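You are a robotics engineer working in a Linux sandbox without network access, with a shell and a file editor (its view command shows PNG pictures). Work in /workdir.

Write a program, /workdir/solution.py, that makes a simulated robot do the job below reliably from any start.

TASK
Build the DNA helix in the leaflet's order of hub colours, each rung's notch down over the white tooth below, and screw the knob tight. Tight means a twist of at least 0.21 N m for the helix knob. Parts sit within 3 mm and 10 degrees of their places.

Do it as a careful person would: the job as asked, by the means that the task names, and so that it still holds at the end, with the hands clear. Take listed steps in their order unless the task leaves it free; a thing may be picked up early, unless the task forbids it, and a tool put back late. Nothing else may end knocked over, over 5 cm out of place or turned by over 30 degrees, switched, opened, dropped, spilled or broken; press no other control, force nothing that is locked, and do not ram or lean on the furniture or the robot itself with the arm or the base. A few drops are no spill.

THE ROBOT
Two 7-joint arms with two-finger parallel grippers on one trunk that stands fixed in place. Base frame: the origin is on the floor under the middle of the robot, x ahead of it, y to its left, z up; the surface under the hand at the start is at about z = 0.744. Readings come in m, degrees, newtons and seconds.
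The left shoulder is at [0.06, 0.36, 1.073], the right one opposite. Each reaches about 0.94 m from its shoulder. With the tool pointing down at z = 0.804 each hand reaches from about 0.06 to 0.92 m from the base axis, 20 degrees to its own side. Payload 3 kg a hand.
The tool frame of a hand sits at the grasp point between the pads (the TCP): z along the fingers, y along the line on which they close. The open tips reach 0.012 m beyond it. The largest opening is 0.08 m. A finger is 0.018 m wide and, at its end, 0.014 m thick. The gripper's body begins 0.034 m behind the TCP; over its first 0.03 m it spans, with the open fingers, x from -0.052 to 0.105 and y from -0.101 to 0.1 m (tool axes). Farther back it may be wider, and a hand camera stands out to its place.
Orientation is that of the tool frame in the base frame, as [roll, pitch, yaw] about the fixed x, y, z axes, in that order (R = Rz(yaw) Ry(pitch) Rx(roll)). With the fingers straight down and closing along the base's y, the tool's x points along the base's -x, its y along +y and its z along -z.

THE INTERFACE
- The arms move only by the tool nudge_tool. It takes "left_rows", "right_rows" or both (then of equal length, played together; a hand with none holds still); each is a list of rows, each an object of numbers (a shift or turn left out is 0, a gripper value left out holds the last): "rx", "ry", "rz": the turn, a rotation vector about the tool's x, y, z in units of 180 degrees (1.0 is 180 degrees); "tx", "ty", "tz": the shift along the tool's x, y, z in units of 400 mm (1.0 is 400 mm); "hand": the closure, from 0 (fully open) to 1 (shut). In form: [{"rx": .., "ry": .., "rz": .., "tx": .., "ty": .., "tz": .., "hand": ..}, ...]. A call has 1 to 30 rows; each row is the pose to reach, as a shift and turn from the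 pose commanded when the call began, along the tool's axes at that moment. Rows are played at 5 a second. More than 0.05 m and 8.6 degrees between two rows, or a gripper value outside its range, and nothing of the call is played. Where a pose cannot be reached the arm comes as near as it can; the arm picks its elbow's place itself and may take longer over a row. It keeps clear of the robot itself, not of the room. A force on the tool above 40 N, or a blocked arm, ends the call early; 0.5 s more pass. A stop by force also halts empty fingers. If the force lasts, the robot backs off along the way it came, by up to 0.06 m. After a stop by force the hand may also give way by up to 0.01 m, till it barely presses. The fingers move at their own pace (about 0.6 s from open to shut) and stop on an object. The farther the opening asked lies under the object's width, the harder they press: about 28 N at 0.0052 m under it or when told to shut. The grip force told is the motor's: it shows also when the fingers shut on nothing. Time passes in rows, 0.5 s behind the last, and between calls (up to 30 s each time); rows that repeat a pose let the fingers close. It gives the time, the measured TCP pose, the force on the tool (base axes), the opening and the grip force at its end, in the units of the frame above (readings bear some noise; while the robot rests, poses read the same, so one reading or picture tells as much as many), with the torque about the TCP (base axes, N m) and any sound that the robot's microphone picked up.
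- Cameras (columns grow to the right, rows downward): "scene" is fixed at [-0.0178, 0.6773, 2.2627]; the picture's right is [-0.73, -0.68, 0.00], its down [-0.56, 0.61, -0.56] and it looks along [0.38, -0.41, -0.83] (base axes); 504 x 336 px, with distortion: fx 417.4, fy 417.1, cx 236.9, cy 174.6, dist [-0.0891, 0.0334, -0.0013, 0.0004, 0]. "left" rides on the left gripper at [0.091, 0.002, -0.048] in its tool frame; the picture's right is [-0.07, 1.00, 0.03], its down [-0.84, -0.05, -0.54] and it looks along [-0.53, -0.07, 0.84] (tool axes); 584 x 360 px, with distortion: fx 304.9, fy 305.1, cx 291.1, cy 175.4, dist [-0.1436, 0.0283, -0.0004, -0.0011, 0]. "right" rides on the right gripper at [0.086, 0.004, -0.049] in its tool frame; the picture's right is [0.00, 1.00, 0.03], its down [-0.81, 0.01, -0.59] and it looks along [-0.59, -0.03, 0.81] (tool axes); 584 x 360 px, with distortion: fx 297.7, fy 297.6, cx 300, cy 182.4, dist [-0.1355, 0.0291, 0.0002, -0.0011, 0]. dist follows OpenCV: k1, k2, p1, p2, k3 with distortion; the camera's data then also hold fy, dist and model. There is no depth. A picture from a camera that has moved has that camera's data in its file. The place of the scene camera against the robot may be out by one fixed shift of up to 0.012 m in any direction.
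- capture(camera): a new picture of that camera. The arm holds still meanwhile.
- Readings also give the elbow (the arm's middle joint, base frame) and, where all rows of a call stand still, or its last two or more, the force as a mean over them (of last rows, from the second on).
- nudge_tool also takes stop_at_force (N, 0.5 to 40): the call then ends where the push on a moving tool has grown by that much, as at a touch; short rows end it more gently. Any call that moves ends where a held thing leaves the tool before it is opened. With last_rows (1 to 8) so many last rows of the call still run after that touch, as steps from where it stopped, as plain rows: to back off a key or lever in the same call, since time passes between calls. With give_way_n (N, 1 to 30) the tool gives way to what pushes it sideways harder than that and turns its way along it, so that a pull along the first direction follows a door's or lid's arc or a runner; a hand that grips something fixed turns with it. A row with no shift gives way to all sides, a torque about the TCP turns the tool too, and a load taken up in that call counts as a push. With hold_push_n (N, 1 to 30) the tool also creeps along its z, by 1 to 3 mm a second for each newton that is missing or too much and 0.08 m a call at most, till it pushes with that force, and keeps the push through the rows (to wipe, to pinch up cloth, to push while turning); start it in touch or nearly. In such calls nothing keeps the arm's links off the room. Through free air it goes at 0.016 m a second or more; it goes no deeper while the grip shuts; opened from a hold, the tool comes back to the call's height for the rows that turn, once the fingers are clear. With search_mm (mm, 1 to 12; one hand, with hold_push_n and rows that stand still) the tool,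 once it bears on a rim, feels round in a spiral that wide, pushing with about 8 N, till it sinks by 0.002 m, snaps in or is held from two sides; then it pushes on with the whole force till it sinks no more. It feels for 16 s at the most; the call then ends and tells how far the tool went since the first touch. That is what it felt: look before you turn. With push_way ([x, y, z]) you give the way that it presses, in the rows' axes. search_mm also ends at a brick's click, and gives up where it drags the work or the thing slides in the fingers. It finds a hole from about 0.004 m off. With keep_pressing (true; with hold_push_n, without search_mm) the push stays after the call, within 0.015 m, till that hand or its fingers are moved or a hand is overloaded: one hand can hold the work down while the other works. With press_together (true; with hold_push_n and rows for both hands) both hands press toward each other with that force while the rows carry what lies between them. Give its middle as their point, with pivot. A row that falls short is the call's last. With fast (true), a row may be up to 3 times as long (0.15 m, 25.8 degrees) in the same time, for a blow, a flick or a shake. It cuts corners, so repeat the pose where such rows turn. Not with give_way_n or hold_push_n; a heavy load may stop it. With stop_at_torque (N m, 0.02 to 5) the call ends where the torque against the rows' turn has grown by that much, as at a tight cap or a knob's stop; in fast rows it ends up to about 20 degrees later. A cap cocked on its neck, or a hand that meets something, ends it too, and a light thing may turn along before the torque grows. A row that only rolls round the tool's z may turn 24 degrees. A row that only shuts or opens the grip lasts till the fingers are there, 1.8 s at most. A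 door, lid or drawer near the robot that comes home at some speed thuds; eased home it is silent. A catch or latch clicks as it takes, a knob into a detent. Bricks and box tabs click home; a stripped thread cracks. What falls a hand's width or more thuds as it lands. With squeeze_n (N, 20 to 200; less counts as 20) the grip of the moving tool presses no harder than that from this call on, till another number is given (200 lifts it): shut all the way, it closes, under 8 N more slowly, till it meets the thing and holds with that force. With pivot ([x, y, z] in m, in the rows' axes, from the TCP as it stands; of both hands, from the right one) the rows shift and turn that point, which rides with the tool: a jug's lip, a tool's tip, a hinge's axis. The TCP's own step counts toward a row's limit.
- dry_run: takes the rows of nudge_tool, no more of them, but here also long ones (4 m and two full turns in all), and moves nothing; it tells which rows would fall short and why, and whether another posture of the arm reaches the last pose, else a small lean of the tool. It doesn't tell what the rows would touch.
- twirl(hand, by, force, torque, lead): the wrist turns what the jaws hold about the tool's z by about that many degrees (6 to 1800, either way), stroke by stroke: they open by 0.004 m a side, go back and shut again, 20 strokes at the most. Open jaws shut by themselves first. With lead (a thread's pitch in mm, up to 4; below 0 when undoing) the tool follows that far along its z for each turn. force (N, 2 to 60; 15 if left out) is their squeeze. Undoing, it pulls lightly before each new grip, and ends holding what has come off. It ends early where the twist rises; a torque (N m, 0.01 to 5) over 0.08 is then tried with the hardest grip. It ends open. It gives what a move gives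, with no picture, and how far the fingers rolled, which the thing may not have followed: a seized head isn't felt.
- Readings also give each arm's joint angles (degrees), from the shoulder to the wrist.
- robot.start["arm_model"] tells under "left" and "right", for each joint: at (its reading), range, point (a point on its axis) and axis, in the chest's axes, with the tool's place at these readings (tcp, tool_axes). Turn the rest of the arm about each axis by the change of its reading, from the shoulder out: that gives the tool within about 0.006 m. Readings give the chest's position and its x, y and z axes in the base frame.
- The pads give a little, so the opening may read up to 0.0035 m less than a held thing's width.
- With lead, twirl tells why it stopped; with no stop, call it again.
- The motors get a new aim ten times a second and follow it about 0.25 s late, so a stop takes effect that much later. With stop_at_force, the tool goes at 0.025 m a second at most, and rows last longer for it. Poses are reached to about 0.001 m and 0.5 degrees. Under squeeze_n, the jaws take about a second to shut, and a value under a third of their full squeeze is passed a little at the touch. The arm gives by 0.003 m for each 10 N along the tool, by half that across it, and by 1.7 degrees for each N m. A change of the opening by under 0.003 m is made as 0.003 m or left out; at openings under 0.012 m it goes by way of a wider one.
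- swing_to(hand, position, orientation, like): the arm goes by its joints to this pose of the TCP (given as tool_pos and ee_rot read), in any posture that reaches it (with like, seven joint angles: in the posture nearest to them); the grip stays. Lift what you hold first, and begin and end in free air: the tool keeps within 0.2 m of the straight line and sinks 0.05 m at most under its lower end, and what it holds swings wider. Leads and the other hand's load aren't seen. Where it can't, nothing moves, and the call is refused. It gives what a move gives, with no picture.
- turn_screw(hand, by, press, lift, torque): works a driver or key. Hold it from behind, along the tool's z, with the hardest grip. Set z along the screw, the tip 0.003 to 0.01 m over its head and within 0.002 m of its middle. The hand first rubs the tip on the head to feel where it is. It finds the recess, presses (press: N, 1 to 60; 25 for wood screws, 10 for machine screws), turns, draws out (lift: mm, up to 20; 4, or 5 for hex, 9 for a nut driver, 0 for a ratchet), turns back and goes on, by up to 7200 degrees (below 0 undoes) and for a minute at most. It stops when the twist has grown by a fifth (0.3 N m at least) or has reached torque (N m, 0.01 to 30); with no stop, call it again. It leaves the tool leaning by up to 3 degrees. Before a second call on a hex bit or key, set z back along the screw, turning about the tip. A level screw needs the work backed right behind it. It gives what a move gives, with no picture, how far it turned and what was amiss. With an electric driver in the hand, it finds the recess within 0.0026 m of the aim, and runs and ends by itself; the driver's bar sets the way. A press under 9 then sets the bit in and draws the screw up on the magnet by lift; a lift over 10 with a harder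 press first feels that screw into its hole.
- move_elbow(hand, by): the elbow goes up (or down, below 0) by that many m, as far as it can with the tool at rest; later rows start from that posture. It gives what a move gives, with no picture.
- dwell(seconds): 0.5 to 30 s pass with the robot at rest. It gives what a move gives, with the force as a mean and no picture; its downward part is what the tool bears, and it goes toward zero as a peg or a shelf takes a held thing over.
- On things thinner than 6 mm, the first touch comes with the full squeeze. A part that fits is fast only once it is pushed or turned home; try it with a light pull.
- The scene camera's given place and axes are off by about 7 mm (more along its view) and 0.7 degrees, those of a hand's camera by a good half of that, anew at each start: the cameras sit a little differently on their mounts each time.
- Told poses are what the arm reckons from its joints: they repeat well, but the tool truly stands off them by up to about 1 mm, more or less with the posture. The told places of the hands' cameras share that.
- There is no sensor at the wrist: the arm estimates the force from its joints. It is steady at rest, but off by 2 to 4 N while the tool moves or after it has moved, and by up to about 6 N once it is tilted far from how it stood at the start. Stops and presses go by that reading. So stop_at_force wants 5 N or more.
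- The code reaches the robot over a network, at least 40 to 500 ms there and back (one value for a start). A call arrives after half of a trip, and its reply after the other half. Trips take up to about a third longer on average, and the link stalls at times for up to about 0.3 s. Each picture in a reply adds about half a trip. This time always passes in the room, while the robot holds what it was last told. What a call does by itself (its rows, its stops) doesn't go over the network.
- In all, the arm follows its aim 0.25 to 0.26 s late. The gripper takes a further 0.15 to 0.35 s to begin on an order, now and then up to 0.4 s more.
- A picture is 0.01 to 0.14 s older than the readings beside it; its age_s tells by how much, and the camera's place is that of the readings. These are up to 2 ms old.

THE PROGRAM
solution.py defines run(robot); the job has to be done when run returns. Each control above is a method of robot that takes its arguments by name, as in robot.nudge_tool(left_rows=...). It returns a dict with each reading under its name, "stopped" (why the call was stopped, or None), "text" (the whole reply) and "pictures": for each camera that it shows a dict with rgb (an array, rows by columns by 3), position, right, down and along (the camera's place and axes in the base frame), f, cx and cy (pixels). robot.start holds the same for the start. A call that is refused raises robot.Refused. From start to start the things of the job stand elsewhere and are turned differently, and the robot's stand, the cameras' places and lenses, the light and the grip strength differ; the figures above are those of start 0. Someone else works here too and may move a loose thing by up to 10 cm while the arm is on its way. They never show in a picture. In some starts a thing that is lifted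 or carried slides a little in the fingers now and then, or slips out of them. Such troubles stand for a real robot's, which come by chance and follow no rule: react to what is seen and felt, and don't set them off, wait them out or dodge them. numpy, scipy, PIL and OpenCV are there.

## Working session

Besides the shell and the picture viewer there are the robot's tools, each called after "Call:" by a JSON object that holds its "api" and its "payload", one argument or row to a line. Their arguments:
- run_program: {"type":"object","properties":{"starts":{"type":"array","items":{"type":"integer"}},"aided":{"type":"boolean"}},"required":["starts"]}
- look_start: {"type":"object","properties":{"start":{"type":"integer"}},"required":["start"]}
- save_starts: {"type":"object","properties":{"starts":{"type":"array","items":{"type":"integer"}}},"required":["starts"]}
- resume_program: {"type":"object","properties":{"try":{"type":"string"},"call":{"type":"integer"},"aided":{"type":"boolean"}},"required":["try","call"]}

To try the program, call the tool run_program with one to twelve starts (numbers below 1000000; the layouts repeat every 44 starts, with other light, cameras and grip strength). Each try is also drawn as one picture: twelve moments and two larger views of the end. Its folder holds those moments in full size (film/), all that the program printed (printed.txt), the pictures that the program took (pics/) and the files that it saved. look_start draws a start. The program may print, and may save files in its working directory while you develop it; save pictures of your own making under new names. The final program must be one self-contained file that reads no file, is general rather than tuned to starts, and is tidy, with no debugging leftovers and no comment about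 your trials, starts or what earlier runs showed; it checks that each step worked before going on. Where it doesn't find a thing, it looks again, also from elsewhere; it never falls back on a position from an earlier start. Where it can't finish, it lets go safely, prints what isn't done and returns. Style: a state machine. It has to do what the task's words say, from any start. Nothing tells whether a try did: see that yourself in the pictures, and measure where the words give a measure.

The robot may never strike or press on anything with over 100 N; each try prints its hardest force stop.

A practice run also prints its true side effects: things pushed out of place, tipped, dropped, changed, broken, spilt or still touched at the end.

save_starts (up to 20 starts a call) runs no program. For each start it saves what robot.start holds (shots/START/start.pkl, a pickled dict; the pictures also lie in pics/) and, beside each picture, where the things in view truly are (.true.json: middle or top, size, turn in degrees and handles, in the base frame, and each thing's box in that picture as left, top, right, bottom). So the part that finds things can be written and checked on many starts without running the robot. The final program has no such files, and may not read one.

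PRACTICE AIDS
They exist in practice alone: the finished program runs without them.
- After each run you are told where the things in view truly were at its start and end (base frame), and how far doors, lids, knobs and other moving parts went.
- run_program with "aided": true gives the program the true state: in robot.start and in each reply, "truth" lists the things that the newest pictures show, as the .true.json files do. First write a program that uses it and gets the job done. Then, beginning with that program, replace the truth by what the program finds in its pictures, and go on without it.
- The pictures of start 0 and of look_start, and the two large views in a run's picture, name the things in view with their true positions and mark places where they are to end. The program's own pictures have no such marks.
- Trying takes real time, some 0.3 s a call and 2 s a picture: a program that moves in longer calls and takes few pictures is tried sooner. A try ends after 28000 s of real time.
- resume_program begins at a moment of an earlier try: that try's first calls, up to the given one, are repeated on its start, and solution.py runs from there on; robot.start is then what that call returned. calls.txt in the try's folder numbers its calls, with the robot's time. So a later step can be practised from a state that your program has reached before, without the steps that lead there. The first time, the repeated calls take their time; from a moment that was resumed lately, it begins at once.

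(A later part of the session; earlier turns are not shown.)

```bash
cd /workdir; sed -n 560,1073p src/p4_job.py
```

```text
        room.rungs = seen + [old for old in room.rungs if not any(map(old.is_like, seen))]
        if len(room.rungs) + len(room.stack) > RUNG_COUNT:
            raise Trouble("a rung has been moved")
        return view

    def look_round(self, place):
        return list(self.close_views(place, (-65.0, 0.0, 65.0), (22.0, 12.0, 0.0)))

    def look_at_rung(self, sought):
        """The rung as a close look finds it. One view will do if it plainly lies flat, face up."""
        room, view = self.room, self.look_down(sought.p)
        listed = min((rung for rung in room.rungs if rung.colour == sought.colour),
                     key=lambda rung: gap(rung.p, sought.p))
        plain = listed is not sought and not sought.roll and gap(listed.p, sought.p) < 0.01
        if plain and not self.wary and lettering([view], listed) > 0:
            return listed
        support, rung = rung_as_it_lies([view, *self.look_round(sought.p)], listed)
        if support < 0.4:
            self.looked_in_vain.append(sought.p)
            raise Trouble(f"the {sought.name} is not where it was")
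        flat = Thing(room.ground(rung.p), rung.yaw, rung.colour)
        low = rung.middle[2] < flat.middle[2] + 0.002
        if low and abs(rung.roll) < 15.0 and abs(rung.lean) < 3.0:
            rung = flat
        room.remove(listed)
        room.add(rung)
        return rung

    def look_at_knob(self, sought):
        """The knob as a close look finds it."""
        room, views = self.room, self.look_round(sought.p)
        self.look_down(sought.p)
        for place in views and find_knobs(views, sought.p, 0.04, 0.04, 0.0):
            support, knob = knob_as_it_lies(views, room.ground(place))
            if support > 0.5 and room.is_free(knob.p, 0.02):
                room.knob = knob
                return knob
        self.looked_in_vain.append(sought.p)
        raise Trouble("the knob is not where it was")

    # ---- fetching
    def place_of(self, level):
        """The part of this level as it is to sit on the stand."""
        colour = self.order[level] if level < RUNG_COUNT else ""
        return Thing(self.room.seat(level), self.room.stand.yaw + TWIST * level, colour)

    def hover(self, arm, grip, goal):
        """The pose that has the goal's part just over the rod's tip."""
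        rise = self.room.table + ROD_TOP + HOVER - goal.p[2]
        return arm.unwound(grip.on(goal)).shifted(UP * rise)

    def can_lead(self, arm, grip, goal, margin):
        """Whether the hand can go with this grip all the way along the rod."""
        obstacles = self.room.obstacles(without=self.room.stand)
        seated = arm.unwound(grip.on(goal))
        return all(arm.reaches(pose, margin, LEAST_BEND)
                   and obstacles.clearance(arm, pose, grip.opening) > margin
                   for pose in (seated, *seated.towards(self.hover(arm, grip, goal), 0.02, 90.0)))

    def placing_cost(self, arm, grip, goal):
        if not self.can_lead(arm, grip, goal, 0.003):
            return np.inf
        seated = arm.unwound(grip.on(goal))
        watching, _ = next(self.watch_posts(arm, grip, goal), (np.inf, None))
        return (abs(arm.twist(seated)) / 200 + 5 * max(0.06 - arm.spare_reach(seated), 0.0)
                + max(EASY_BEND - arm.bend(seated), 0.0) / 10 + watching)

    def placings(self, goal):
        """The (arm, grip) pairs that can bring the goal's part down the rod, the best first."""
        grips = THREADING_GRIPS if goal.colour else [SCREWING_GRIP]
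        options = [(min(self.placing_cost(arm, grip, way) for way in goal.turnings()), arm, grip)
                   for arm, grip in product(self.arms, grips)]
        options.sort(key=lambda option: option[0])
        return [(arm, grip) for cost, arm, grip in options if cost < min(options[0][0] + 0.5, 10)]

    def watch_posts(self, placer, grip, goal):
        """Yields (cost, pose) for the other hand to see the held part and the rod from the side."""
        watcher, hub = self.other(placer), self.room.stand.p + UP * (ROD_TOP + HOVER + 0.008)
        hover, seated = self.hover(placer, grip, goal), placer.unwound(grip.on(goal))
        hand = hand_cloud(grip.width)
        spots = hover.frame(hand[:, :3])

        def cost(stance):
            distance, yaw, tilt = stance
            return abs(abs(yaw - hover.yaw) - 90) / 60 + 5 * (distance - 0.28) + abs(tilt - 32) / 60

        yaws = hover.yaw + np.outer((-1, 1), np.arange(45, 151, 15)).ravel()
        stances = product((0.28, 0.32, 0.37, 0.43, 0.5), yaws, (32.0, 42.0, 52.0, 22.0))
        for stance in sorted(stances, key=cost):
            pose = watcher.facing(hub - UP * 0.03, *stance)
            eye = pose.frame(watcher.mount.p)
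            sight = np.linspace(eye, hub + unit(eye - hub) * HUB_RADIUS, 40)
            if (watcher.reaches(pose, 0.01)
                    and min(watcher.apart(pose, placer, held) for held in (hover, seated)) > 0.05
                    and np.min(np.linalg.norm(sight[:, None] - spots, axis=2) - hand[:, 3]) > 0.004
                    and next(self.vantages(watcher, hub - UP * 0.03, [stance]), None)):
                yield cost(stance), pose

    def plan_fetch(self, thing, placings, room):
        """How to take the thing: straight to the rod if a placing hand can grip it as it lies,
        else to a place on the table where one can. None if it is out of reach."""
        obstacles, emptied = room.obstacles(), room.obstacles(without=thing)
        level = thing.tipped(0.0).around(thing.middle) if thing.colour else thing.tipped(0.0)

        def ways(arm, grip, margin=MARGINS[0]):
            free = [way for way in (level if thing.fallen else thing).turnings()
                    if self.can_grip(arm, grip, way, obstacles, margin)]
            return sorted(free, key=lambda way: abs(arm.twist(arm.unwound(grip.on(way)))))

        for arm, grip in [] if thing.lean or thing.roll else placings:
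            for way in ways(arm, grip):
                return Plan(-1.0, arm, grip, way, None)
        targets = list(islice(self.layings(*placings[0], level, emptied), 70))
        for margin, grip, arm in product(MARGINS, carrying_grips(bool(thing.colour)),
                                         self.nearest_first(thing.p)):
            for way, target in product(ways(arm, grip, margin)[:1], targets):
                for turned_target in target.turnings():
                    if self.can_lay(arm, grip, turned_target, emptied):
                        return Plan(grip.cost + 10 * MARGINS.index(margin), arm, grip, way,
                                    turned_target)
        return None

    def plan_righting(self, thing):
        """How to take a fallen thing and set it down as near to upright as the hand can turn it."""
        emptied = self.room.obstacles(without=thing)
        holds = [(arm, grip, way) for tilt, arm, way
                 in product(RIGHTING_TILTS, self.nearest_first(thing.p), thing.turnings())
                 for grip in righting_grips(way, tilt) if self.can_grip(arm, grip, way, emptied)]
        for angle, (arm, grip, way) in product(np.arange(0.0, abs(thing.fallen) + 10, 10.0), holds):
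            tipped = way.tipped(np.copysign(angle, way.fallen))
            if min(RIGHTING_TILTS) <= grip.on(tipped).tilt <= max(RIGHTING_TILTS):
                for target in self.layings(arm, grip, tipped, emptied, spots=6):
                    return Plan(0.0, arm, grip, way, target)
        return None

    def can_wait(self, thing, placings):
        """Low for a thing that is easy to take now, or that the growing stack will shut in."""
        later = replace(self.room, stack=[thing] * RUNG_COUNT)
        plans = [self.plan_fetch(thing, placings, room) for room in (self.room, later)]
        cost_now, cost_later = (plan.cost if plan else 40.0 for plan in plans)
        return cost_now - 0.5 * cost_later

    def fetch(self):
        room, goal = self.room, self.place_of(len(self.room.stack))
        placings = self.placings(goal)
        if not placings or self.spare_over(room.stand.p) < 0.0:
            return State.DRAW_NEAR
        things = [thing for thing in (*room.rungs, room.knob)
                  if thing and thing.colour == goal.colour]
        if not things:
            raise Trouble(f"no {goal.name} is to be seen")
        if self.lost_at is None:
            thing = min(things, key=lambda thing: self.can_wait(thing, placings))
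        else:
            thing, self.lost_at = min(things, key=lambda thing: gap(thing.p, self.lost_at)), None
        thing = self.look_at_rung(thing) if thing.colour else self.look_at_knob(thing)
        plan = thing.fallen and self.plan_righting(thing) or self.plan_fetch(thing, placings, room)
        if plan is None:
            self.slide_clear(thing)
            raise Trouble(f"the {goal.name} could not be gripped where it lay")
        self.park(self.other(plan.arm))
        if not self.pick_up(plan.arm, plan.grip, plan.thing):
            raise Trouble(f"the {goal.name} did not come into the hand")
        if plan.target:
            self.put_down(plan.arm, plan.target)
            return State.FETCH
        self.placer = plan.arm
        self.goal = min(goal.turnings(),
                        key=lambda way: self.placing_cost(plan.arm, plan.grip, way))
        return State.ALIGN

    def spare_over(self, foot):
        """How much reach the nearer arm has to spare over the knob, if the stand is there."""
        arm = self.nearest_first(foot)[0]
        top = foot + SCREWING_GRIP.local.p + UP * (ROD_TOP + ABOVE)
        return arm.spare_reach(Pose(top, bearing(top - arm.shoulder)))

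    def draw_near(self):
        """Takes a stand that is out of reach by its rod, and sets it a little nearer."""
        room, arm = self.room, self.nearest_first(self.room.stand.p)[0]
        outward, others = bearing(room.stand.p - arm.shoulder), Obstacles(room.loose_solids(), 0.0)
        feet = [room.stand.p - heading(outward + turn) * way
                for way in (0.04, 0.025, 0.012) for turn in range(-75, 76, 15)]
        foot = max((foot for foot in feet if others.distance(foot[None])[0] > BASE_RADIUS + 0.004),
                   key=self.spare_over, default=None)
        poses = [pinch(room.stand.p, outward, tilt, max(ROD_TOP - 0.025, room.stack_top() + 0.004))
                 for tilt in (20.0, 30.0, 40.0)]
        pose = next((pose for pose in poses if arm.reaches(pose.shifted(UP * ABOVE), 0.01)), None)
        if foot is None or pose is None:
            raise Trouble("the stand is out of reach")
        self.park(self.other(arm))
        arm.spread(0.03)
        self.travel(arm, pose.shifted(UP * ABOVE), within=0.001)
        if arm.feel_to(pose) and abs(arm.spread(0.0) - 2 * ROD_RADIUS) < 0.0035:
            lifted = pose.shifted(UP * 0.014)
            arm.move(lifted, step=0.003, within=0.008)
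            arm.feel_to(lifted.shifted(foot - room.stand.p))
            arm.feel_to(arm.aim.at_height(pose.p[2] - 0.004), step=0.001, force=30.0)
            room.stand.p, self.stand_measured = foot, False
        self.let_go(arm, 0.03)
        self.patience -= 8
        return State.SURVEY

    # ---- bringing a part down the rod
    def sight_rod(self, view):
        """The level direction across this view, and how far the rod shows off its place."""
        room, seat = self.room, self.goal.p
        across, offset = rod_offset(view, room.stand.p, seat[2] - room.table + 0.006)
        base = fit_outline([view], BASE_PARTS + room.stack_parts(), room.stand.frame,
                           flat_spread(0.001, 0.0))
        gone = offset is None or base.seen > 70 and base.support < 0.33
        if gone and not self.missed_before(seat):
            self.missed_at.append(seat)
            self.stand_measured = False
            raise Trouble("the rod is not where it was")
        return across, offset or 0.0

    def sight_held(self, view):
        """The held part's frame in the other hand's view, if it still sits well in the fingers."""
        placer = self.placer
        self.check_hold(placer)
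        expected = placer.held_frame()
        fit = fit_thing([view], parts_of(placer.held), expected,
                        (0.004, 0.0002, 0.003, 0.3, 4.0, 0.3), placer.fingers(0.001))
        slide = expected.inverse() @ fit.frame
        if fit.support < 0.35 or np.abs(slide.p).max() > 0.004 or slide.R[2, 2] < np.cos(0.09):
            raise Trouble(f"the {placer.held.name} has slid in the fingers")
        return fit.frame

    def levelled(self, pose, held):
        """The pose, tilted about the hub so that a rung that has tipped in the fingers comes
        level. A cocked rung jams on the rod."""
        placer, sag = self.placer, np.degrees(held.R[:, 2] @ heading(pose.yaw))
        if abs(sag) < 1.6 or not self.goal.colour:
            return pose
        local = Pose.of(held.inverse() @ placer.tool(), placer.grip.local.yaw)
        placer.grip = replace(placer.grip, local=local)
        hub = local.frame.inverse()(UP * HUB_HEIGHT / 2)
        level = replace(pose, tilt=max(pose.tilt + sag, THREADING_TILT - 2.5))
        return level.shifted(pose.frame(hub) - level.frame(hub))

    def align(self):
        """Brings the held part over the rod, going by both hands' cameras. After a false start
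        it aims a little farther or shorter."""
        placer, watcher, goal = self.placer, self.other(self.placer), self.goal
        hover = self.hover(placer, placer.grip, goal)
        self.travel(placer, hover.shifted(UP * 0.02))
        placer.move(hover, step=0.01, within=0.001)
        self.check_hold(placer)
        posts = islice(self.watch_posts(placer, placer.grip, goal), 12)
        vantage = next((pose for _, pose in posts if self.route(watcher, pose)), None)
        if vantage is None:
            raise Trouble(f"the {watcher.side} hand gets no view of the rod")
        self.travel(watcher, vantage)
        shot = watcher.snap()
        held = self.sight_held(watcher.develop(shot))
        side, side_offset = self.sight_rod(watcher.develop(shot, placer.fingers(0.001)))
        load = moved(parts_of(placer.held), placer.held_frame())
        front, front_offset = self.sight_rod(placer.view(load))
        offset = np.linalg.solve(np.array([side, front, UP]), (side_offset, front_offset, 0.0))
        beyond = heading(hover.yaw) * AIMS[self.false_starts % len(AIMS)]
        entry = self.levelled(hover, held).shifted(TRUST * (goal.p + offset - held.p) + beyond)
        self.entry = entry.at_height(self.hover(placer, placer.grip, goal).p[2])
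        return State.THREAD

    def feel_in(self, start, depth, spacing, tries):
        """Takes the held part down by this depth, trying places round the start till it goes,
        or till the rod holds it back. The knob may meet its thread a little sooner."""
        placer = self.placer
        for step in SEARCH[:tries]:
            over = start.shifted(turned(start.yaw) @ (*step, 0.0) * spacing)
            placer.move(over, step=0.005)
            self.check_hold(placer)
            if (placer.feel_to(over.shifted(-UP * depth), step=0.0012, force=6.0)
                    or not self.goal.colour and start.p[2] - placer.aim.p[2] > depth - 0.004
                    or not placer.feel_to(placer.aim.at_height(start.p[2]))):
                return True
        return False

    def thread(self):
        """Feels for the rod's tip with the held part, leads the part down, and lets go. A rung
        that catches on the tip may turn in the fingers unfelt, so the other hand looks at it. It
        also has to pass the shoulder under the rod's thread."""
        placer, goal = self.placer, self.goal
        depth = THREAD_LENGTH - (0.004 if goal.colour else 0.009)
        self.false_starts += 1
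        sunk = self.feel_in(self.entry, HOVER + depth, 0.0015, 33)
        held = self.sight_held(self.other(placer).view())
        if not sunk or self.room.table + ROD_TOP - held.p[2] < depth - 0.0065:
            self.stand_measured = False
            raise Trouble(f"the {goal.name} did not go on to the rod")
        self.false_starts = 0
        placer.move(self.levelled(placer.aim, held))
        if goal.colour and self.feel_in(placer.aim, 0.009, 0.001, 11):
            sink = goal.p[2] - placer.held_frame().p[2]
            seated = replace(placer.aim, p=placer.tool().p + UP * sink)
            placer.feel_to(seated.shifted(UP * 0.008), step=0.005)
            placer.feel_to(seated, step=0.001, force=6.0)
            self.led_home = placer.holds() and placer.miss(seated) < 0.002
        placer.spread(placer.grip.opening)
        placer.held = placer.grip = None
        placer.move(placer.aim.backed_off(0.075), step=0.012, within=0.02)
        placer.resume()
        return State.CHECK_RUNG if goal.colour else State.CHECK_KNOB

    def check_rung(self):
        """Makes sure that the newest rung sits down over the tooth. One glance will do for a
        rung that was led all the way on to another one. A rung that stays askew after it was
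        turned shows where the tooth truly is."""
        room, goal = self.room, self.place_of(len(self.room.stack))
        glance, self.led_home, rung = self.led_home and room.stack, False, None
        if glance:
            self.open_hand(self.placer)
            fit = fit_threaded([self.placer.view()], goal, room.stand.p)
            if fit.support > 0.4 and fit.seen > 40 and fit.frame.p[2] - goal.p[2] < PROUD:
                rung = goal
        room.rod_taken = True
        rung = rung or find_threaded(self.views_of(goal.p), goal, room.stand.p)
        if rung is None:
            return self.not_on_rod(goal)
        turn = wrap(rung.yaw - goal.yaw)
        if rung.p[2] - goal.p[2] > PROUD or abs(turn) > (3 * ASKEW if self.misfit else ASKEW):
            self.misfit = rung
            return State.RESEAT
        room.stand.yaw += turn - np.clip(turn, -ASKEW, ASKEW)
        room.stack.append(goal)
        room.rod_taken = self.wary = False
        self.misfit, self.patience = None, PATIENCE
        return State.FETCH

    def not_on_rod(self, goal):
        """The stand may have been moved, so this is believed only right after a survey."""
        if self.came_from not in (State.SURVEY, State.MEASURE_STAND, State.CLEAR_TIP):
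            raise Trouble(f"the {goal.name} is not to be seen on the rod")
        if goal.colour and self.came_from is not State.CLEAR_TIP:
            return State.CLEAR_TIP
        self.room.rod_taken = False
        return State.FETCH

    def clear_tip(self):
        """A rung that is nowhere to be seen may hang cocked on the rod's tip. The fingers go
        down on both sides of the tip, and lightly push it on."""
        tip = self.room.stand.p + UP * ROD_TOP
        arm = self.nearest_first(tip)[0]
        pose = arm.unwound(Pose(tip, bearing(tip - arm.shoulder)))
        over = pose.shifted(UP * (HUB_HEIGHT + ABOVE))
        self.park(self.other(arm))
        arm.spread(0.014)
        self.travel(arm, over.shifted(UP * 0.02))
        arm.move(over, within=0.001)
        arm.feel_to(pose.shifted(UP * 0.003), step=0.0012, force=6.0)
        arm.move(over, step=0.012)
        return State.CHECK_RUNG

    def views_of(self, target):
        """Views of a point on the rod's axis from several sides."""
        sides = ((40.0, (10, 20, 0)), (-15.0, (0, 10, 20)), (-70.0, (10, 20, 0)))
        shots = [(arm, self.look(arm, target, (0.2, 0.23, 0.26, 0.3), turn * arm.sign, tilts))
                 for arm, (turn, tilts) in product(self.arms, sides)]
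        views = [arm.develop(shot) for arm, shot in shots if shot]
        if not views:
            raise Trouble("no camera gets a view of the stand")
        return views

    def reseat(self):
        """Turns a rung to its place with the fingers loosely round its bar; one that rides on
        the tooth goes to and fro, for its notch to find it. Lifting would jam it on the rod."""
        rung, goal = self.misfit, self.place_of(len(self.room.stack))
        print(f"The {rung.name} does not yet sit right.")
        turn = np.clip(wrap(goal.yaw - rung.yaw), -40.0, 40.0)
        turns = [turn + np.copysign(SLACK, turn)]
        if abs(turn) < 40.0 and rung.p[2] - goal.p[2] > PROUD:
            turns = [turn + 12, turn - 12, turn + SLACK]
        ways = [rung]
        for yaw in rung.yaw + np.array(turns):
            steps = int(abs(yaw - ways[-1].yaw) / 1.5) + 2
            ways += [replace(rung, yaw=yaw) for yaw in np.linspace(ways[-1].yaw, yaw, steps)]
        for arm, grip in product(self.nearest_first(rung.p), THREADING_GRIPS):
            poses = [arm.unwound(grip.on(way)) for way in ways]
            if all(self.can_lead(arm, grip, way, 0.002) for way in ways[::4]):
                self.park(self.other(arm))
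                arm.spread(grip.opening)
                self.travel(arm, poses[0].backed_off(0.075), within=0.001)
                if arm.feel_to(poses[0]):
                    arm.spread(0.016)
                    arm.play(poses, stop_at_force=12.0)
                    arm.spread(grip.opening)
                arm.move(arm.aim.backed_off(0.075), step=0.012)
                self.patience -= 8
                return State.CHECK_RUNG
        raise Trouble(f"no hand gets at the {rung.name}")

    # ---- the knob
    def take_knob(self, turn):
        """Brings the open fingers round the knob on the rod, with this much of the wrist's
        clockwise travel in hand beyond the middle, and feels that it is there. They take it
        high up, or they might catch the top rung's tooth and drag the rungs round."""
        goal = self.place_of(RUNG_COUNT)
        arm = self.nearest_first(goal.p)[0]
        pose = SCREWING_GRIP.on(goal).shifted(UP * (max(self.knob_gap, 0.0) + OVER_TOOTH))
        pose = replace(pose, yaw=pose.yaw - arm.twist(pose) + turn)
        self.park(self.other(arm))
        arm.spread(SCREWING_GRIP.opening)
        self.travel(arm, pose.shifted(UP * ABOVE), within=0.001)
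        there = arm.feel_to(pose) and abs(arm.spread(0.0) - SCREWING_GRIP.width) < 0.0035
        arm.spread(SCREWING_GRIP.opening)
        if not there:
            raise Trouble("the fingers do not get round the knob")
        return arm, pose

    def run_down(self):
        """Spins the knob down to just short of its seat, with a light squeeze."""
        arm, pose = self.take_knob(0.0)
        left, last_joint = 360.0 * self.knob_gap / PITCH - 60.0, arm.reading("joint angles")[-1]
        while left > 45.0:
            if arm.call("twirl", hand=arm.side, by=min(left, 1440.0), lead=1000 * PITCH, force=8):
                break
            left -= max(arm.readings["fingers rolled"], 360.0)
        # The hand may end half a turn on, and only the last joint tells which way round.
        wound = arm.sign * (arm.reading("joint angles")[-1] - last_joint)
        arm.aim = Pose.of(arm.tool(), pose.yaw + wound)
        arm.spread(SCREWING_GRIP.opening)
        arm.move(arm.aim.shifted(UP * ABOVE), pose.shifted(UP * ABOVE))
        self.patience -= 5
        return State.CHECK_KNOB

    def tighten(self):
        """One stroke with the full grip, pressing the stand on to the table. The twist is the
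        wrist's torque over what it reads with open fingers, as a mean over four small turns."""
        arm, pose = self.take_knob(60.0)

        def stroke(**options):
            for _ in range(24):
                arm.play([replace(arm.aim, yaw=arm.aim.yaw - 5.0)] * 3, **options)
                yield arm.reading("torque")[2]

        idle = np.mean(list(stroke()))
        arm.move(pose, within=0.001)
        arm.spread(0.0)
        arm.play([arm.aim] * 8, hold_push_n=10.0)
        torques, twist = [], 0.0
        for torque in stroke(hold_push_n=10.0):
            torques.append(torque - idle)
            twist = max(twist, sum(torques[-4:]) / 4)
            slid_down = pose.p[2] - arm.tool().p[2] > 0.0045
            if twist >= SURELY_TIGHT or slid_down:
                break
        self.twists.append(twist)
        arm.spread(SCREWING_GRIP.opening)
        arm.resume()
        self.let_go(arm, OPEN)
        self.patience -= 3
        return State.CHECK_KNOB

    def sight_knob(self, arm):
        """Where this hand's camera sees the knob on the rod, with the height counted from the
        top rung; None if it does not see the knob there."""
        goal, rung = self.place_of(RUNG_COUNT), self.place_of(RUNG_COUNT - 1)
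        shots = [self.look(arm, goal.p, (0.22, 0.26, 0.3), turn, (35.0, 27.0, 20.0))
                 for turn in (-25.0, 25.0)]
        views = [arm.develop(shot) for shot in shots if shot]
        fits = [fit_outline(views, KNOB_PARTS, placed(goal.p + UP * lift),
                            (0.002, 0.002, 0.003, 0, 0, 0))
                for lift in (-0.002, 0.001, 0.004, 0.008, 0.012)]
        fit = max(fits, key=lambda fit: fit.support)
        if fit.support < 0.5:
            return None
        top = fit_outline(views, parts_of(rung), rung.frame, (0.001, 0.001, 0.003, 0, 0, 8.0),
                          moved(KNOB_PARTS, fit.frame), LONG_REACHES)
        seat = (top.frame if top.support > 0.4 else rung).p[2] + HUB_HEIGHT
        return fit.frame.p - UP * seat

    def check_knob(self):
        """Sees how far the knob stands over the top rung, and what it still needs. Weak fingers
        slip before it is surely tight; then it has to prove tight in two strokes."""
        self.room.rod_taken = True
        sightings = [seen for seen in map(self.sight_knob, self.arms) if seen is not None]
        if not sightings:
            return self.not_on_rod(self.place_of(RUNG_COUNT))
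        *self.room.stand.p[:2], self.knob_gap = np.mean(sightings, axis=0).tolist()
        if self.came_from is State.THREAD:
            self.patience = PATIENCE
        if self.knob_gap > NEARLY_DOWN:
            return State.RUN_DOWN
        twist = max(self.twists, default=0.0)
        if twist < SURELY_TIGHT and sum(stroke >= TIGHT for stroke in self.twists) < 2:
            return State.TIGHTEN
        for arm in self.arms:
            self.park(arm)
        print(f"The helix is built, and the knob took a twist of {twist:.2f} N m.")
        return State.DONE

    # ---- when something has gone wrong
    def recover(self):
        self.wary = True
        self.empty_hands()
        for arm in self.arms:
            self.park(arm)
        return State.SURVEY

    def give_up(self):
        try:
            self.empty_hands()
            for arm in self.arms:
                self.park(arm)
        except Trouble as trouble:
            print(f"The hands are not clear: {trouble}")
        print(f"Not done: {RUNG_COUNT - len(self.room.stack)} rungs are still to be set, "
              "and the knob is not tight.")
        return State.DONE


def run(robot):
    Job(robot).run()
```

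```bash
cd /workdir; cat src/p1_geometry.py; cat dev.py
```

```text
"""Builds the DNA helix in the leaflet's order and screws the knob tight.

Each rung is fetched from its tray and laid on the bare table, taken again by one bar with
the hand leaning away from the hub (so that the hand passes the rod), lined up over the rod
while the other hand's camera watches, and led all the way down on to the tooth below.
The knob is set on the same way, spun down, and tightened by the wrist's torque reading.
The state machine is the class Job at the end of the file.
Lengths are in metres, angles in degrees, and places in the base frame unless told otherwise.
"""
from collections import Counter, deque, namedtuple
from dataclasses import dataclass, field, replace
from enum import Enum, auto
from functools import cached_property, lru_cache
from heapq import heappop, heappush
from itertools import count, islice, product

import cv2
import numpy as np
from scipy.ndimage import gaussian_filter1d, maximum_filter1d
from scipy.optimize import least_squares
from scipy.spatial.transform import Rotation

# ---------------------------------------------------------------------------- the kit
# A rung's own frame: origin under the hub, the bar of the hub's colour along -x, the notch
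# along -y. The stand's frame is that of the lowest rung, at the height of the table.
RUNG_COUNT = 10
TWIST, NOTCH = 36.0, -90.0
HUB_RADIUS, HUB_HEIGHT, HOLE_RADIUS = 0.016, 0.015, 0.0045
BAR_ROOT, BAR_END, BAR_HALF, BAR_LOW, BAR_HIGH = 0.0155, 0.049, 0.0056, 0.002, 0.0116
RUNG_HALF, CAP_ORBIT, CAP_HALF = 0.058, 0.053, 0.0165
TOOTH_ORBIT, TOOTH_HEIGHT = 0.012, 0.004
BASE_RADIUS, BASE_HEIGHT, COLLAR_TOP = 0.0648, 0.0145, 0.026
ROD_RADIUS, ROD_TOP, THREAD_LENGTH, PITCH = 0.004, 0.191, 0.016, 0.00125
KNOB_RADIUS, KNOB_HEIGHT, STEM_RADIUS, STEM_HEIGHT = 0.016, 0.021, 0.007, 0.007
HEAD_RADIUS, HEAD_MIDDLE, FALLEN_LEAN = 0.0146, 0.014, 44.0
TRAY_HALF, TRAY_FLOOR, TRAY_RIM, TRAY_WALL = (0.155, 0.1125), 0.004, 0.016, 0.003
SHEET_WIDTH, SHEET_LEAN = 0.42, 28.0
HEADER_HEIGHT, HEADER_END, LETTER_SIZE = 0.2545, 0.18, 0.00784
PARTNER = {"red": "green", "green": "red", "blue": "yellow", "yellow": "blue"}
# For each paint: its hue, how far off that it still counts, and its chroma in poor light.
PAINTS = {"red": (33.0, 40.0, 0.22), "yellow": (78.0, 40.0, 0.22),
          "green": (157.0, 60.0, 0.18), "blue": (251.0, 60.0, 0.21)}
TRAY_HUE = 72.0

# ---------------------------------------------------------------------------- geometry
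UP = np.array([0.0, 0.0, 1.0])
FINGERS_DOWN = np.diag([-1.0, 1.0, -1.0])


def wrap(angle):
    return (angle + 180.0) % 360.0 - 180.0


def unit(vector):
    return vector / np.linalg.norm(vector)


def heading(angle):
    """The level unit vector(s) at this bearing."""
    angle = np.radians(angle)
    return np.stack([np.cos(angle), np.sin(angle), np.zeros_like(angle)], axis=-1)


def bearing(vector):
    return np.degrees(np.arctan2(vector[1], vector[0]))


def gap(a, b):
    """The level distance between two points."""
    return float(np.hypot(a[0] - b[0], a[1] - b[1]))


def turned(yaw=0.0, pitch=0.0, roll=0.0):
    """Rz(yaw) Ry(pitch) Rx(roll)."""
    angles = np.radians([yaw, pitch, roll])
    (cz, cy, cx), (sz, sy, sx) = np.cos(angles), np.sin(angles)
    return np.array([[cz * cy, cz * sy * sx - sz * cx, cz * sy * cx + sz * sx],
                     [sz * cy, sz * sy * sx + cz * cx, sz * sy * cx - cz * sx],
                     [-sy, cy * sx, cy * cx]])


class Frame(namedtuple("Frame", "R p")):
    """A rigid placement: axes as the columns of R, origin p."""

    def __call__(self, points):
        return np.asarray(points) @ self.R.T + self.p

    def __matmul__(self, inner):
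        return Frame(self.R @ inner.R, self(inner.p))

    def inverse(self):
        return Frame(self.R.T, -self.R.T @ self.p)

    def offset(self, other):
        """How far the two frames lie apart, a degree counting as 1.5 mm."""
        turn = np.degrees(Rotation.from_matrix(self.R.T @ other.R).magnitude())
        return max(np.linalg.norm(self.p - other.p), 0.0015 * turn)


def placed(p, yaw=0.0, pitch=0.0, roll=0.0):
    return Frame(turned(yaw, pitch, roll), np.asarray(p, float))


@dataclass(eq=False)
class Thing:
    """Something at rest: p is the point under its middle, as low as it reaches. A fallen thing
    may lean about its y and roll about its x."""
    p: np.ndarray
    yaw: float = 0.0
    colour: str = ""
    lean: float = 0.0
    roll: float = 0.0

    @property
    def frame(self):
        if not self.lean and not self.roll:
            return placed(self.p, self.yaw)
        return (placed(self.middle, self.yaw, self.lean, self.roll)
                @ placed(-UP * (HUB_HEIGHT / 2 if self.colour else HEAD_MIDDLE)))

    @property
    def middle(self):
        """The middle of a rung's hub, or of the knob's head."""
        *level, cosine = turned(0.0, self.lean, self.roll)[:, 2]
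        sine = np.hypot(*level)
        if self.colour:
            return self.p + UP * (HUB_RADIUS * sine + HUB_HEIGHT / 2 * abs(cosine))
        return self.p + UP * max(STEM_RADIUS * sine + HEAD_MIDDLE * cosine,
                                 HEAD_RADIUS * sine + (HEAD_MIDDLE - STEM_HEIGHT) * abs(cosine))

    @property
    def fallen(self):
        """The angle by which it has fallen over; 0 if it would come to rest upright."""
        angle = self.roll if self.colour else self.lean
        return angle if abs(angle) > 25.0 else 0.0

    def around(self, middle):
        return replace(self, p=self.p + middle - self.middle)

    def tipped(self, angle):
        """The same thing if it had fallen over by this angle."""
        return replace(self, lean=0.0, roll=angle) if self.colour else replace(self, lean=angle)

    @property
    def name(self):
        return f"{self.colour} rung" if self.colour else "knob"

    def is_like(self, other):
        """Whether both are sightings of the same thing. A fallen rung may lie across another."""
        alike = self.colour == other.colour and abs(wrap(self.yaw - other.yaw)) < 25.0
        return gap(self.p, other.p) < (0.028 if alike else 0.01)

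    def turnings(self):
        """All ways to tell how it lies; there are several for the knob, as it is round."""
        if self.colour:
            return [self]
        if self.lean % 180:
            return [self, replace(self, yaw=self.yaw + 180.0, lean=-self.lean)]
        return [replace(self, yaw=yaw) for yaw in range(0, 360, 20)]


@dataclass(frozen=True, eq=False)
class Pose:
    """A place of the TCP. At yaw 0 the hand's camera looks along +x; a positive tilt swings
    the fingers forward, which brings the camera down. Yaw counts on past a half turn."""
    p: np.ndarray
    yaw: float
    tilt: float = 0.0
    roll: float = 0.0

    @staticmethod
    def of(frame, near):
        """The pose of a tool's frame, with its yaw counted near the one given."""
        angles = Rotation.from_matrix(frame.R @ FINGERS_DOWN).as_euler("ZYX", degrees=True)
        return Pose(frame.p, near + wrap(angles[0] - near), -angles[1], angles[2])

    @cached_property
    def frame(self):
        return Frame(turned(self.yaw, -self.tilt, self.roll) @ FINGERS_DOWN, self.p)

    def shifted(self, shift):
        return replace(self, p=self.p + shift)

    def at_height(self, z):
        return self.shifted(UP * (z - self.p[2]))

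    def backed_off(self, distance):
        return self.shifted(-self.frame.R[:, 2] * distance)

    def towards(self, goal, step, turn):
        """Evenly spaced poses up to the goal, no more than step and turn apart."""
        swing = np.array([goal.yaw - self.yaw, goal.tilt - self.tilt, goal.roll - self.roll])
        shift = goal.p - self.p
        steps = int(np.ceil(max(np.linalg.norm(shift) / step, np.linalg.norm(swing) / turn, 1)))
        start = np.array([self.yaw, self.tilt, self.roll])
        return [Pose(self.p + shift * share, *(start + swing * share))
                for share in np.arange(1, steps + 1) / steps]


# ======================= development logging only (never part of the final file)
import pickle, time, traceback, inspect, builtins
np.set_printoptions(precision=4, suppress=True, linewidth=200)
_log = open('log.txt', 'w'); _T = {'truth': [], 'n': 0, 'job': None, 'clock': 0, 'state': ''}
def L(*a):
    _log.write(f"[{_T['n']} {_T['clock']:.0f}s] " + ' '.join(str(x) for x in a) + '\n'); _log.flush()
def print(*a):
    e = __import__('sys').exc_info()[1]
    if e and not isinstance(e, Trouble): L('EXC', traceback.format_exc())
    L('PRINT', *a); builtins.print(f"[{_T['n']}]", *a)
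def near_truth(p, name='helix rung'):
    T = [t for t in _T['truth'] if t['name'] == name]
    return min(T, key=lambda t: np.linalg.norm(np.array(t['centre']) - p - UP * .009)) if T else None
def brief(t): return None if t is None else f"{t['centre']} yaw {t['yaw']} tilt {t['tilt']} z {t['foot_top_z']}"
class Spy:
    def __init__(s, r): s.r = r; s.start = r.start; s.Refused = r.Refused
    def __getattr__(s, name):
        def f(**k):
            rep = getattr(s.r, name)(**k); _T['n'] += 1
            if rep.get('truth'):
                old = {(t['name'], tuple(t['centre'])) for t in _T['truth']}
                _T['truth'] = rep['truth']
            _T['clock'] = rep.get('clock', _T['clock'])
            if name == 'capture':
                _T['pic'] = _T.get('pic', 0) + 1; L('  capture', k['camera'], _T['pic'])
                if _T['job']:
                    d = _plain(_T['job']); d.update(pic=rep['pictures'][k['camera']], hand=k['camera'], state=_T['state'], who=[f.function for f in inspect.stack()[1:9]])
                    pickle.dump(d, open(f"cap_{_T['n']:04d}_{_T['state']}_{k['camera']}.pkl", 'wb'))
            else:
                h = k.get('hand') or ('left' if 'left_rows' in k else 'right')
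                o = {a: b for a, b in k.items() if not a.endswith('rows')}
                L('   ', name[:5], h[0], len(k.get(h + '_rows', [])), o, rep[h + '_tool_pos'], rep[h + '_ee_rot'], 'F', rep[h + '_wrist_force'], 'T', rep[h + '_torque'], 'op', rep[h + '_opening'], 'J', [round(x) for x in rep[h + '_joint angles']], ('STOP ' + rep['stopped'][:90]) if rep['stopped'] else '', [(t['yaw']) for n in ('helix knob', 'helix stand') for t in _T['truth'] if t['name'] == n] if _T['state'] == 'tighten' else '')
                extra = [l for l in rep['text'].split('\n') if l and not l.startswith(('left', 'right', 'clock', 'chest', 'truth'))]
                if extra and (name != 'nudge_tool' or any(w in rep['text'] for w in ('sound', 'short', 'heard', 'sank'))): L('     TEXT', ' | '.join(extra)[:500])
            return rep
        return f
def spy_on(owner, name, after):
    real = owner[name] if isinstance(owner, dict) else getattr(owner, name)
    def f(*a, **k):
        r = real(*a, **k)
        try: after(r, *a, **k)
        except Exception: L('logfail', name, traceback.format_exc(limit=2))
        return r
    if isinstance(owner, dict): owner[name] = f
    else: setattr(owner, name, f)
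def _state(name):
    real = getattr(Job, name)
    def f(self):
        _T['job'] = self; _T['state'] = name; L('STATE', name, 'level', len(self.room.stack))
        try: pickle.dump(_plain(self), open(f"st_{_T['n']:04d}_{name}.pkl", 'wb'))
        except Exception: L('nopickle', traceback.format_exc(limit=1))
        return real(self)
    setattr(Job, name, f)
def _enc(v):
    if isinstance(v, State): return ('State', v.name)
    if isinstance(v, Arm): return ('Arm', v.side)
    if isinstance(v, Frame): return ('Frame', v.R, v.p)
    if isinstance(v, Pose): return ('Pose', v.p, v.yaw, v.tilt, v.roll)
    if isinstance(v, Thing): return ('Thing', {k: _enc(x) for k, x in v.__dict__.items()})
    if isinstance(v, Grip): return ('Grip', {k: _enc(x) for k, x in v.__dict__.items()})
    if isinstance(v, Room): return ('Room', {k: _enc(x) for k, x in v.__dict__.items()})
    if isinstance(v, (list, deque)): return [_enc(x) for x in v]
    return v
def _plain(job):
    return {'job': {k: _enc(v) for k, v in job.__dict__.items() if k not in ('arms', 'survey_shots')},
            'arms': [{k: _enc(v) for k, v in a.__dict__.items() if k not in ('robot', 'readings')} for a in job.arms],
            'readings': {k: v for k, v in job.arms[0].readings.items() if k.startswith(('left_', 'right_', 'chest'))}, 'truth': _T['truth']}
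for _s in State:
    if hasattr(Job, _s.name.lower()): _state(_s.name.lower())
G = globals()
def _stock(r, job, shots):
    R = job.room
    L('stock', r, len(R.rungs), 'rungs', len(R.trays), 'trays; stand', R.stand and R.stand.p, 'knob', R.knob and R.knob.p, 'true', brief(near_truth(np.zeros(3), 'helix knob')))
spy_on(Job, 'take_stock', _stock)
spy_on(Job, 'feel_table', lambda r, job, arm: L('table', arm.side, round(r, 4), brief(near_truth(np.zeros(3), 'helix stand'))))
spy_on(G, 'fit_mounts', lambda r, s: L('mount', r and [f.p for f in r], Counter(x[0] for x in s)))
spy_on(G, 'read_header', lambda r, *a: L('header', r and (''.join(c[0] for c in r[0]), r[1].p)))
spy_on(G, 'find_tooth', lambda r, v, foot: L('tooth', r, len(v), foot, brief(near_truth(foot, 'helix stand'))))
spy_on(G, 'rod_offset', lambda r, *a: L('rod', r[0], r[1] if r[1] is None else round(r[1] * 1000, 2)))
for _n in ('look_at_rung', 'look_at_knob'): spy_on(Job, _n, lambda r, job, t: L('close', r.colour, r.p, round(r.yaw, 1), round(r.lean), round(r.roll), 'true', brief(near_truth(r.p, 'helix rung' if r.colour else 'helix knob'))))
spy_on(Job, 'pick_up', lambda r, job, arm, g, t: L('pick', r, arm.side, 'w', g.width, 'tilt', g.local.tilt, 'op', g.opening, 'cost', round(g.cost, 2), 'true', brief(near_truth(t.p + UP * .05, 'helix rung' if t.colour else 'helix knob'))))
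def _fit(r, views, parts, frame, spread, screens=()):
    who = inspect.stack()[2].function
    if who != 'find_rungs':
        d = frame.inverse() @ r.frame
        L('fit', who, 'd', (d.p * 1000).round(1), Rotation.from_matrix(d.R).as_rotvec(degrees=True).round(1), 'sup', round(r.support, 2), r.seen, '| at', r.frame.p, round(bearing(r.frame.R[:, 0]), 1), 'true', brief(near_truth(r.frame.p, 'helix knob' if len(parts) == 2 else 'helix rung')))
spy_on(G, 'fit_thing', _fit)
spy_on(G, 'find_threaded', lambda r, v, g, f: L('found_threaded', r, bar_match(v, g.p + UP * BAR_HIGH, g.colour).max()))
def _thr(r, views, goal, foot):
    d = goal.frame.inverse() @ r.frame
    L('threaded', goal.colour, len(views), round(r.support, 2), r.seen, d and ((d.p * 1000).round(1), Rotation.from_matrix(d.R).as_rotvec(degrees=True).round(1)), 'true', brief(near_truth(goal.p)), 'goal yaw', round(wrap(goal.yaw), 1))
spy_on(G, 'fit_threaded', _thr)
def _lost(r, arm):
    if arm.held is not None and not r and not _T.get('lost'): _T['lost'] = 1; L('LOST', arm.held.name, arm.reading('opening'))
    if r: _T['lost'] = 0
spy_on(Arm, 'holds', _lost)
def _odd(r, job, shots):
    for t in _T['truth']:
        if t['name'] in ('helix rung', 'helix knob', 'helix stand') and t['tilt']: L('ODD', t['name'], brief(t))
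spy_on(Job, 'take_stock', _odd)
spy_on(Job, 'tighten', lambda r, job: L('twist', job.twists, brief(near_truth(np.zeros(3), 'helix knob')), brief(near_truth(np.zeros(3), 'helix stand'))))
spy_on(Job, 'run_down', lambda r, job: L('rundown', brief(near_truth(np.zeros(3), 'helix knob')), brief(near_truth(np.zeros(3), 'helix stand'))))
spy_on(Job, 'check_knob', lambda r, job: L('knobgap', round(job.knob_gap * 1000, 2), r, brief(near_truth(np.zeros(3), 'helix knob'))))
spy_on(Job, 'feel_in', lambda r, job, st, d, sp, n: L('feel_in', n, r, (turned(st.yaw).T @ (job.placer.aim.p - st.p) / sp)[:2].round()))
spy_on(G, 'rung_as_it_lies', lambda r, v, h: L('lies', len(v), round(r[0], 2), r[1].middle, round(r[1].yaw), round(r[1].lean, 1), round(r[1].roll, 1), 'letters', round(lettering(v, r[1]), 2)))
spy_on(Job, 'plan_righting', lambda r, j, k: L('righting', r and (r.arm.side, round(r.grip.on(r.thing).tilt), round(r.grip.on(r.target).tilt), round(r.target.lean + r.target.roll), r.grip.local.p)))
spy_on(Job, 'untangle', lambda r, j, a: L('UNTANGLE', a.side))
_run = run
def run(robot):
    t0 = time.process_time()
    try: _run(Spy(robot))
    except Exception: L(traceback.format_exc()); builtins.print(traceback.format_exc()[-150:])
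    L('END cpu', round(time.process_time() - t0), 'MB', __import__('resource').getrusage(0).ru_maxrss // 1024); builtins.print('calls', _T['n'], 'clock', _T['clock'])
```

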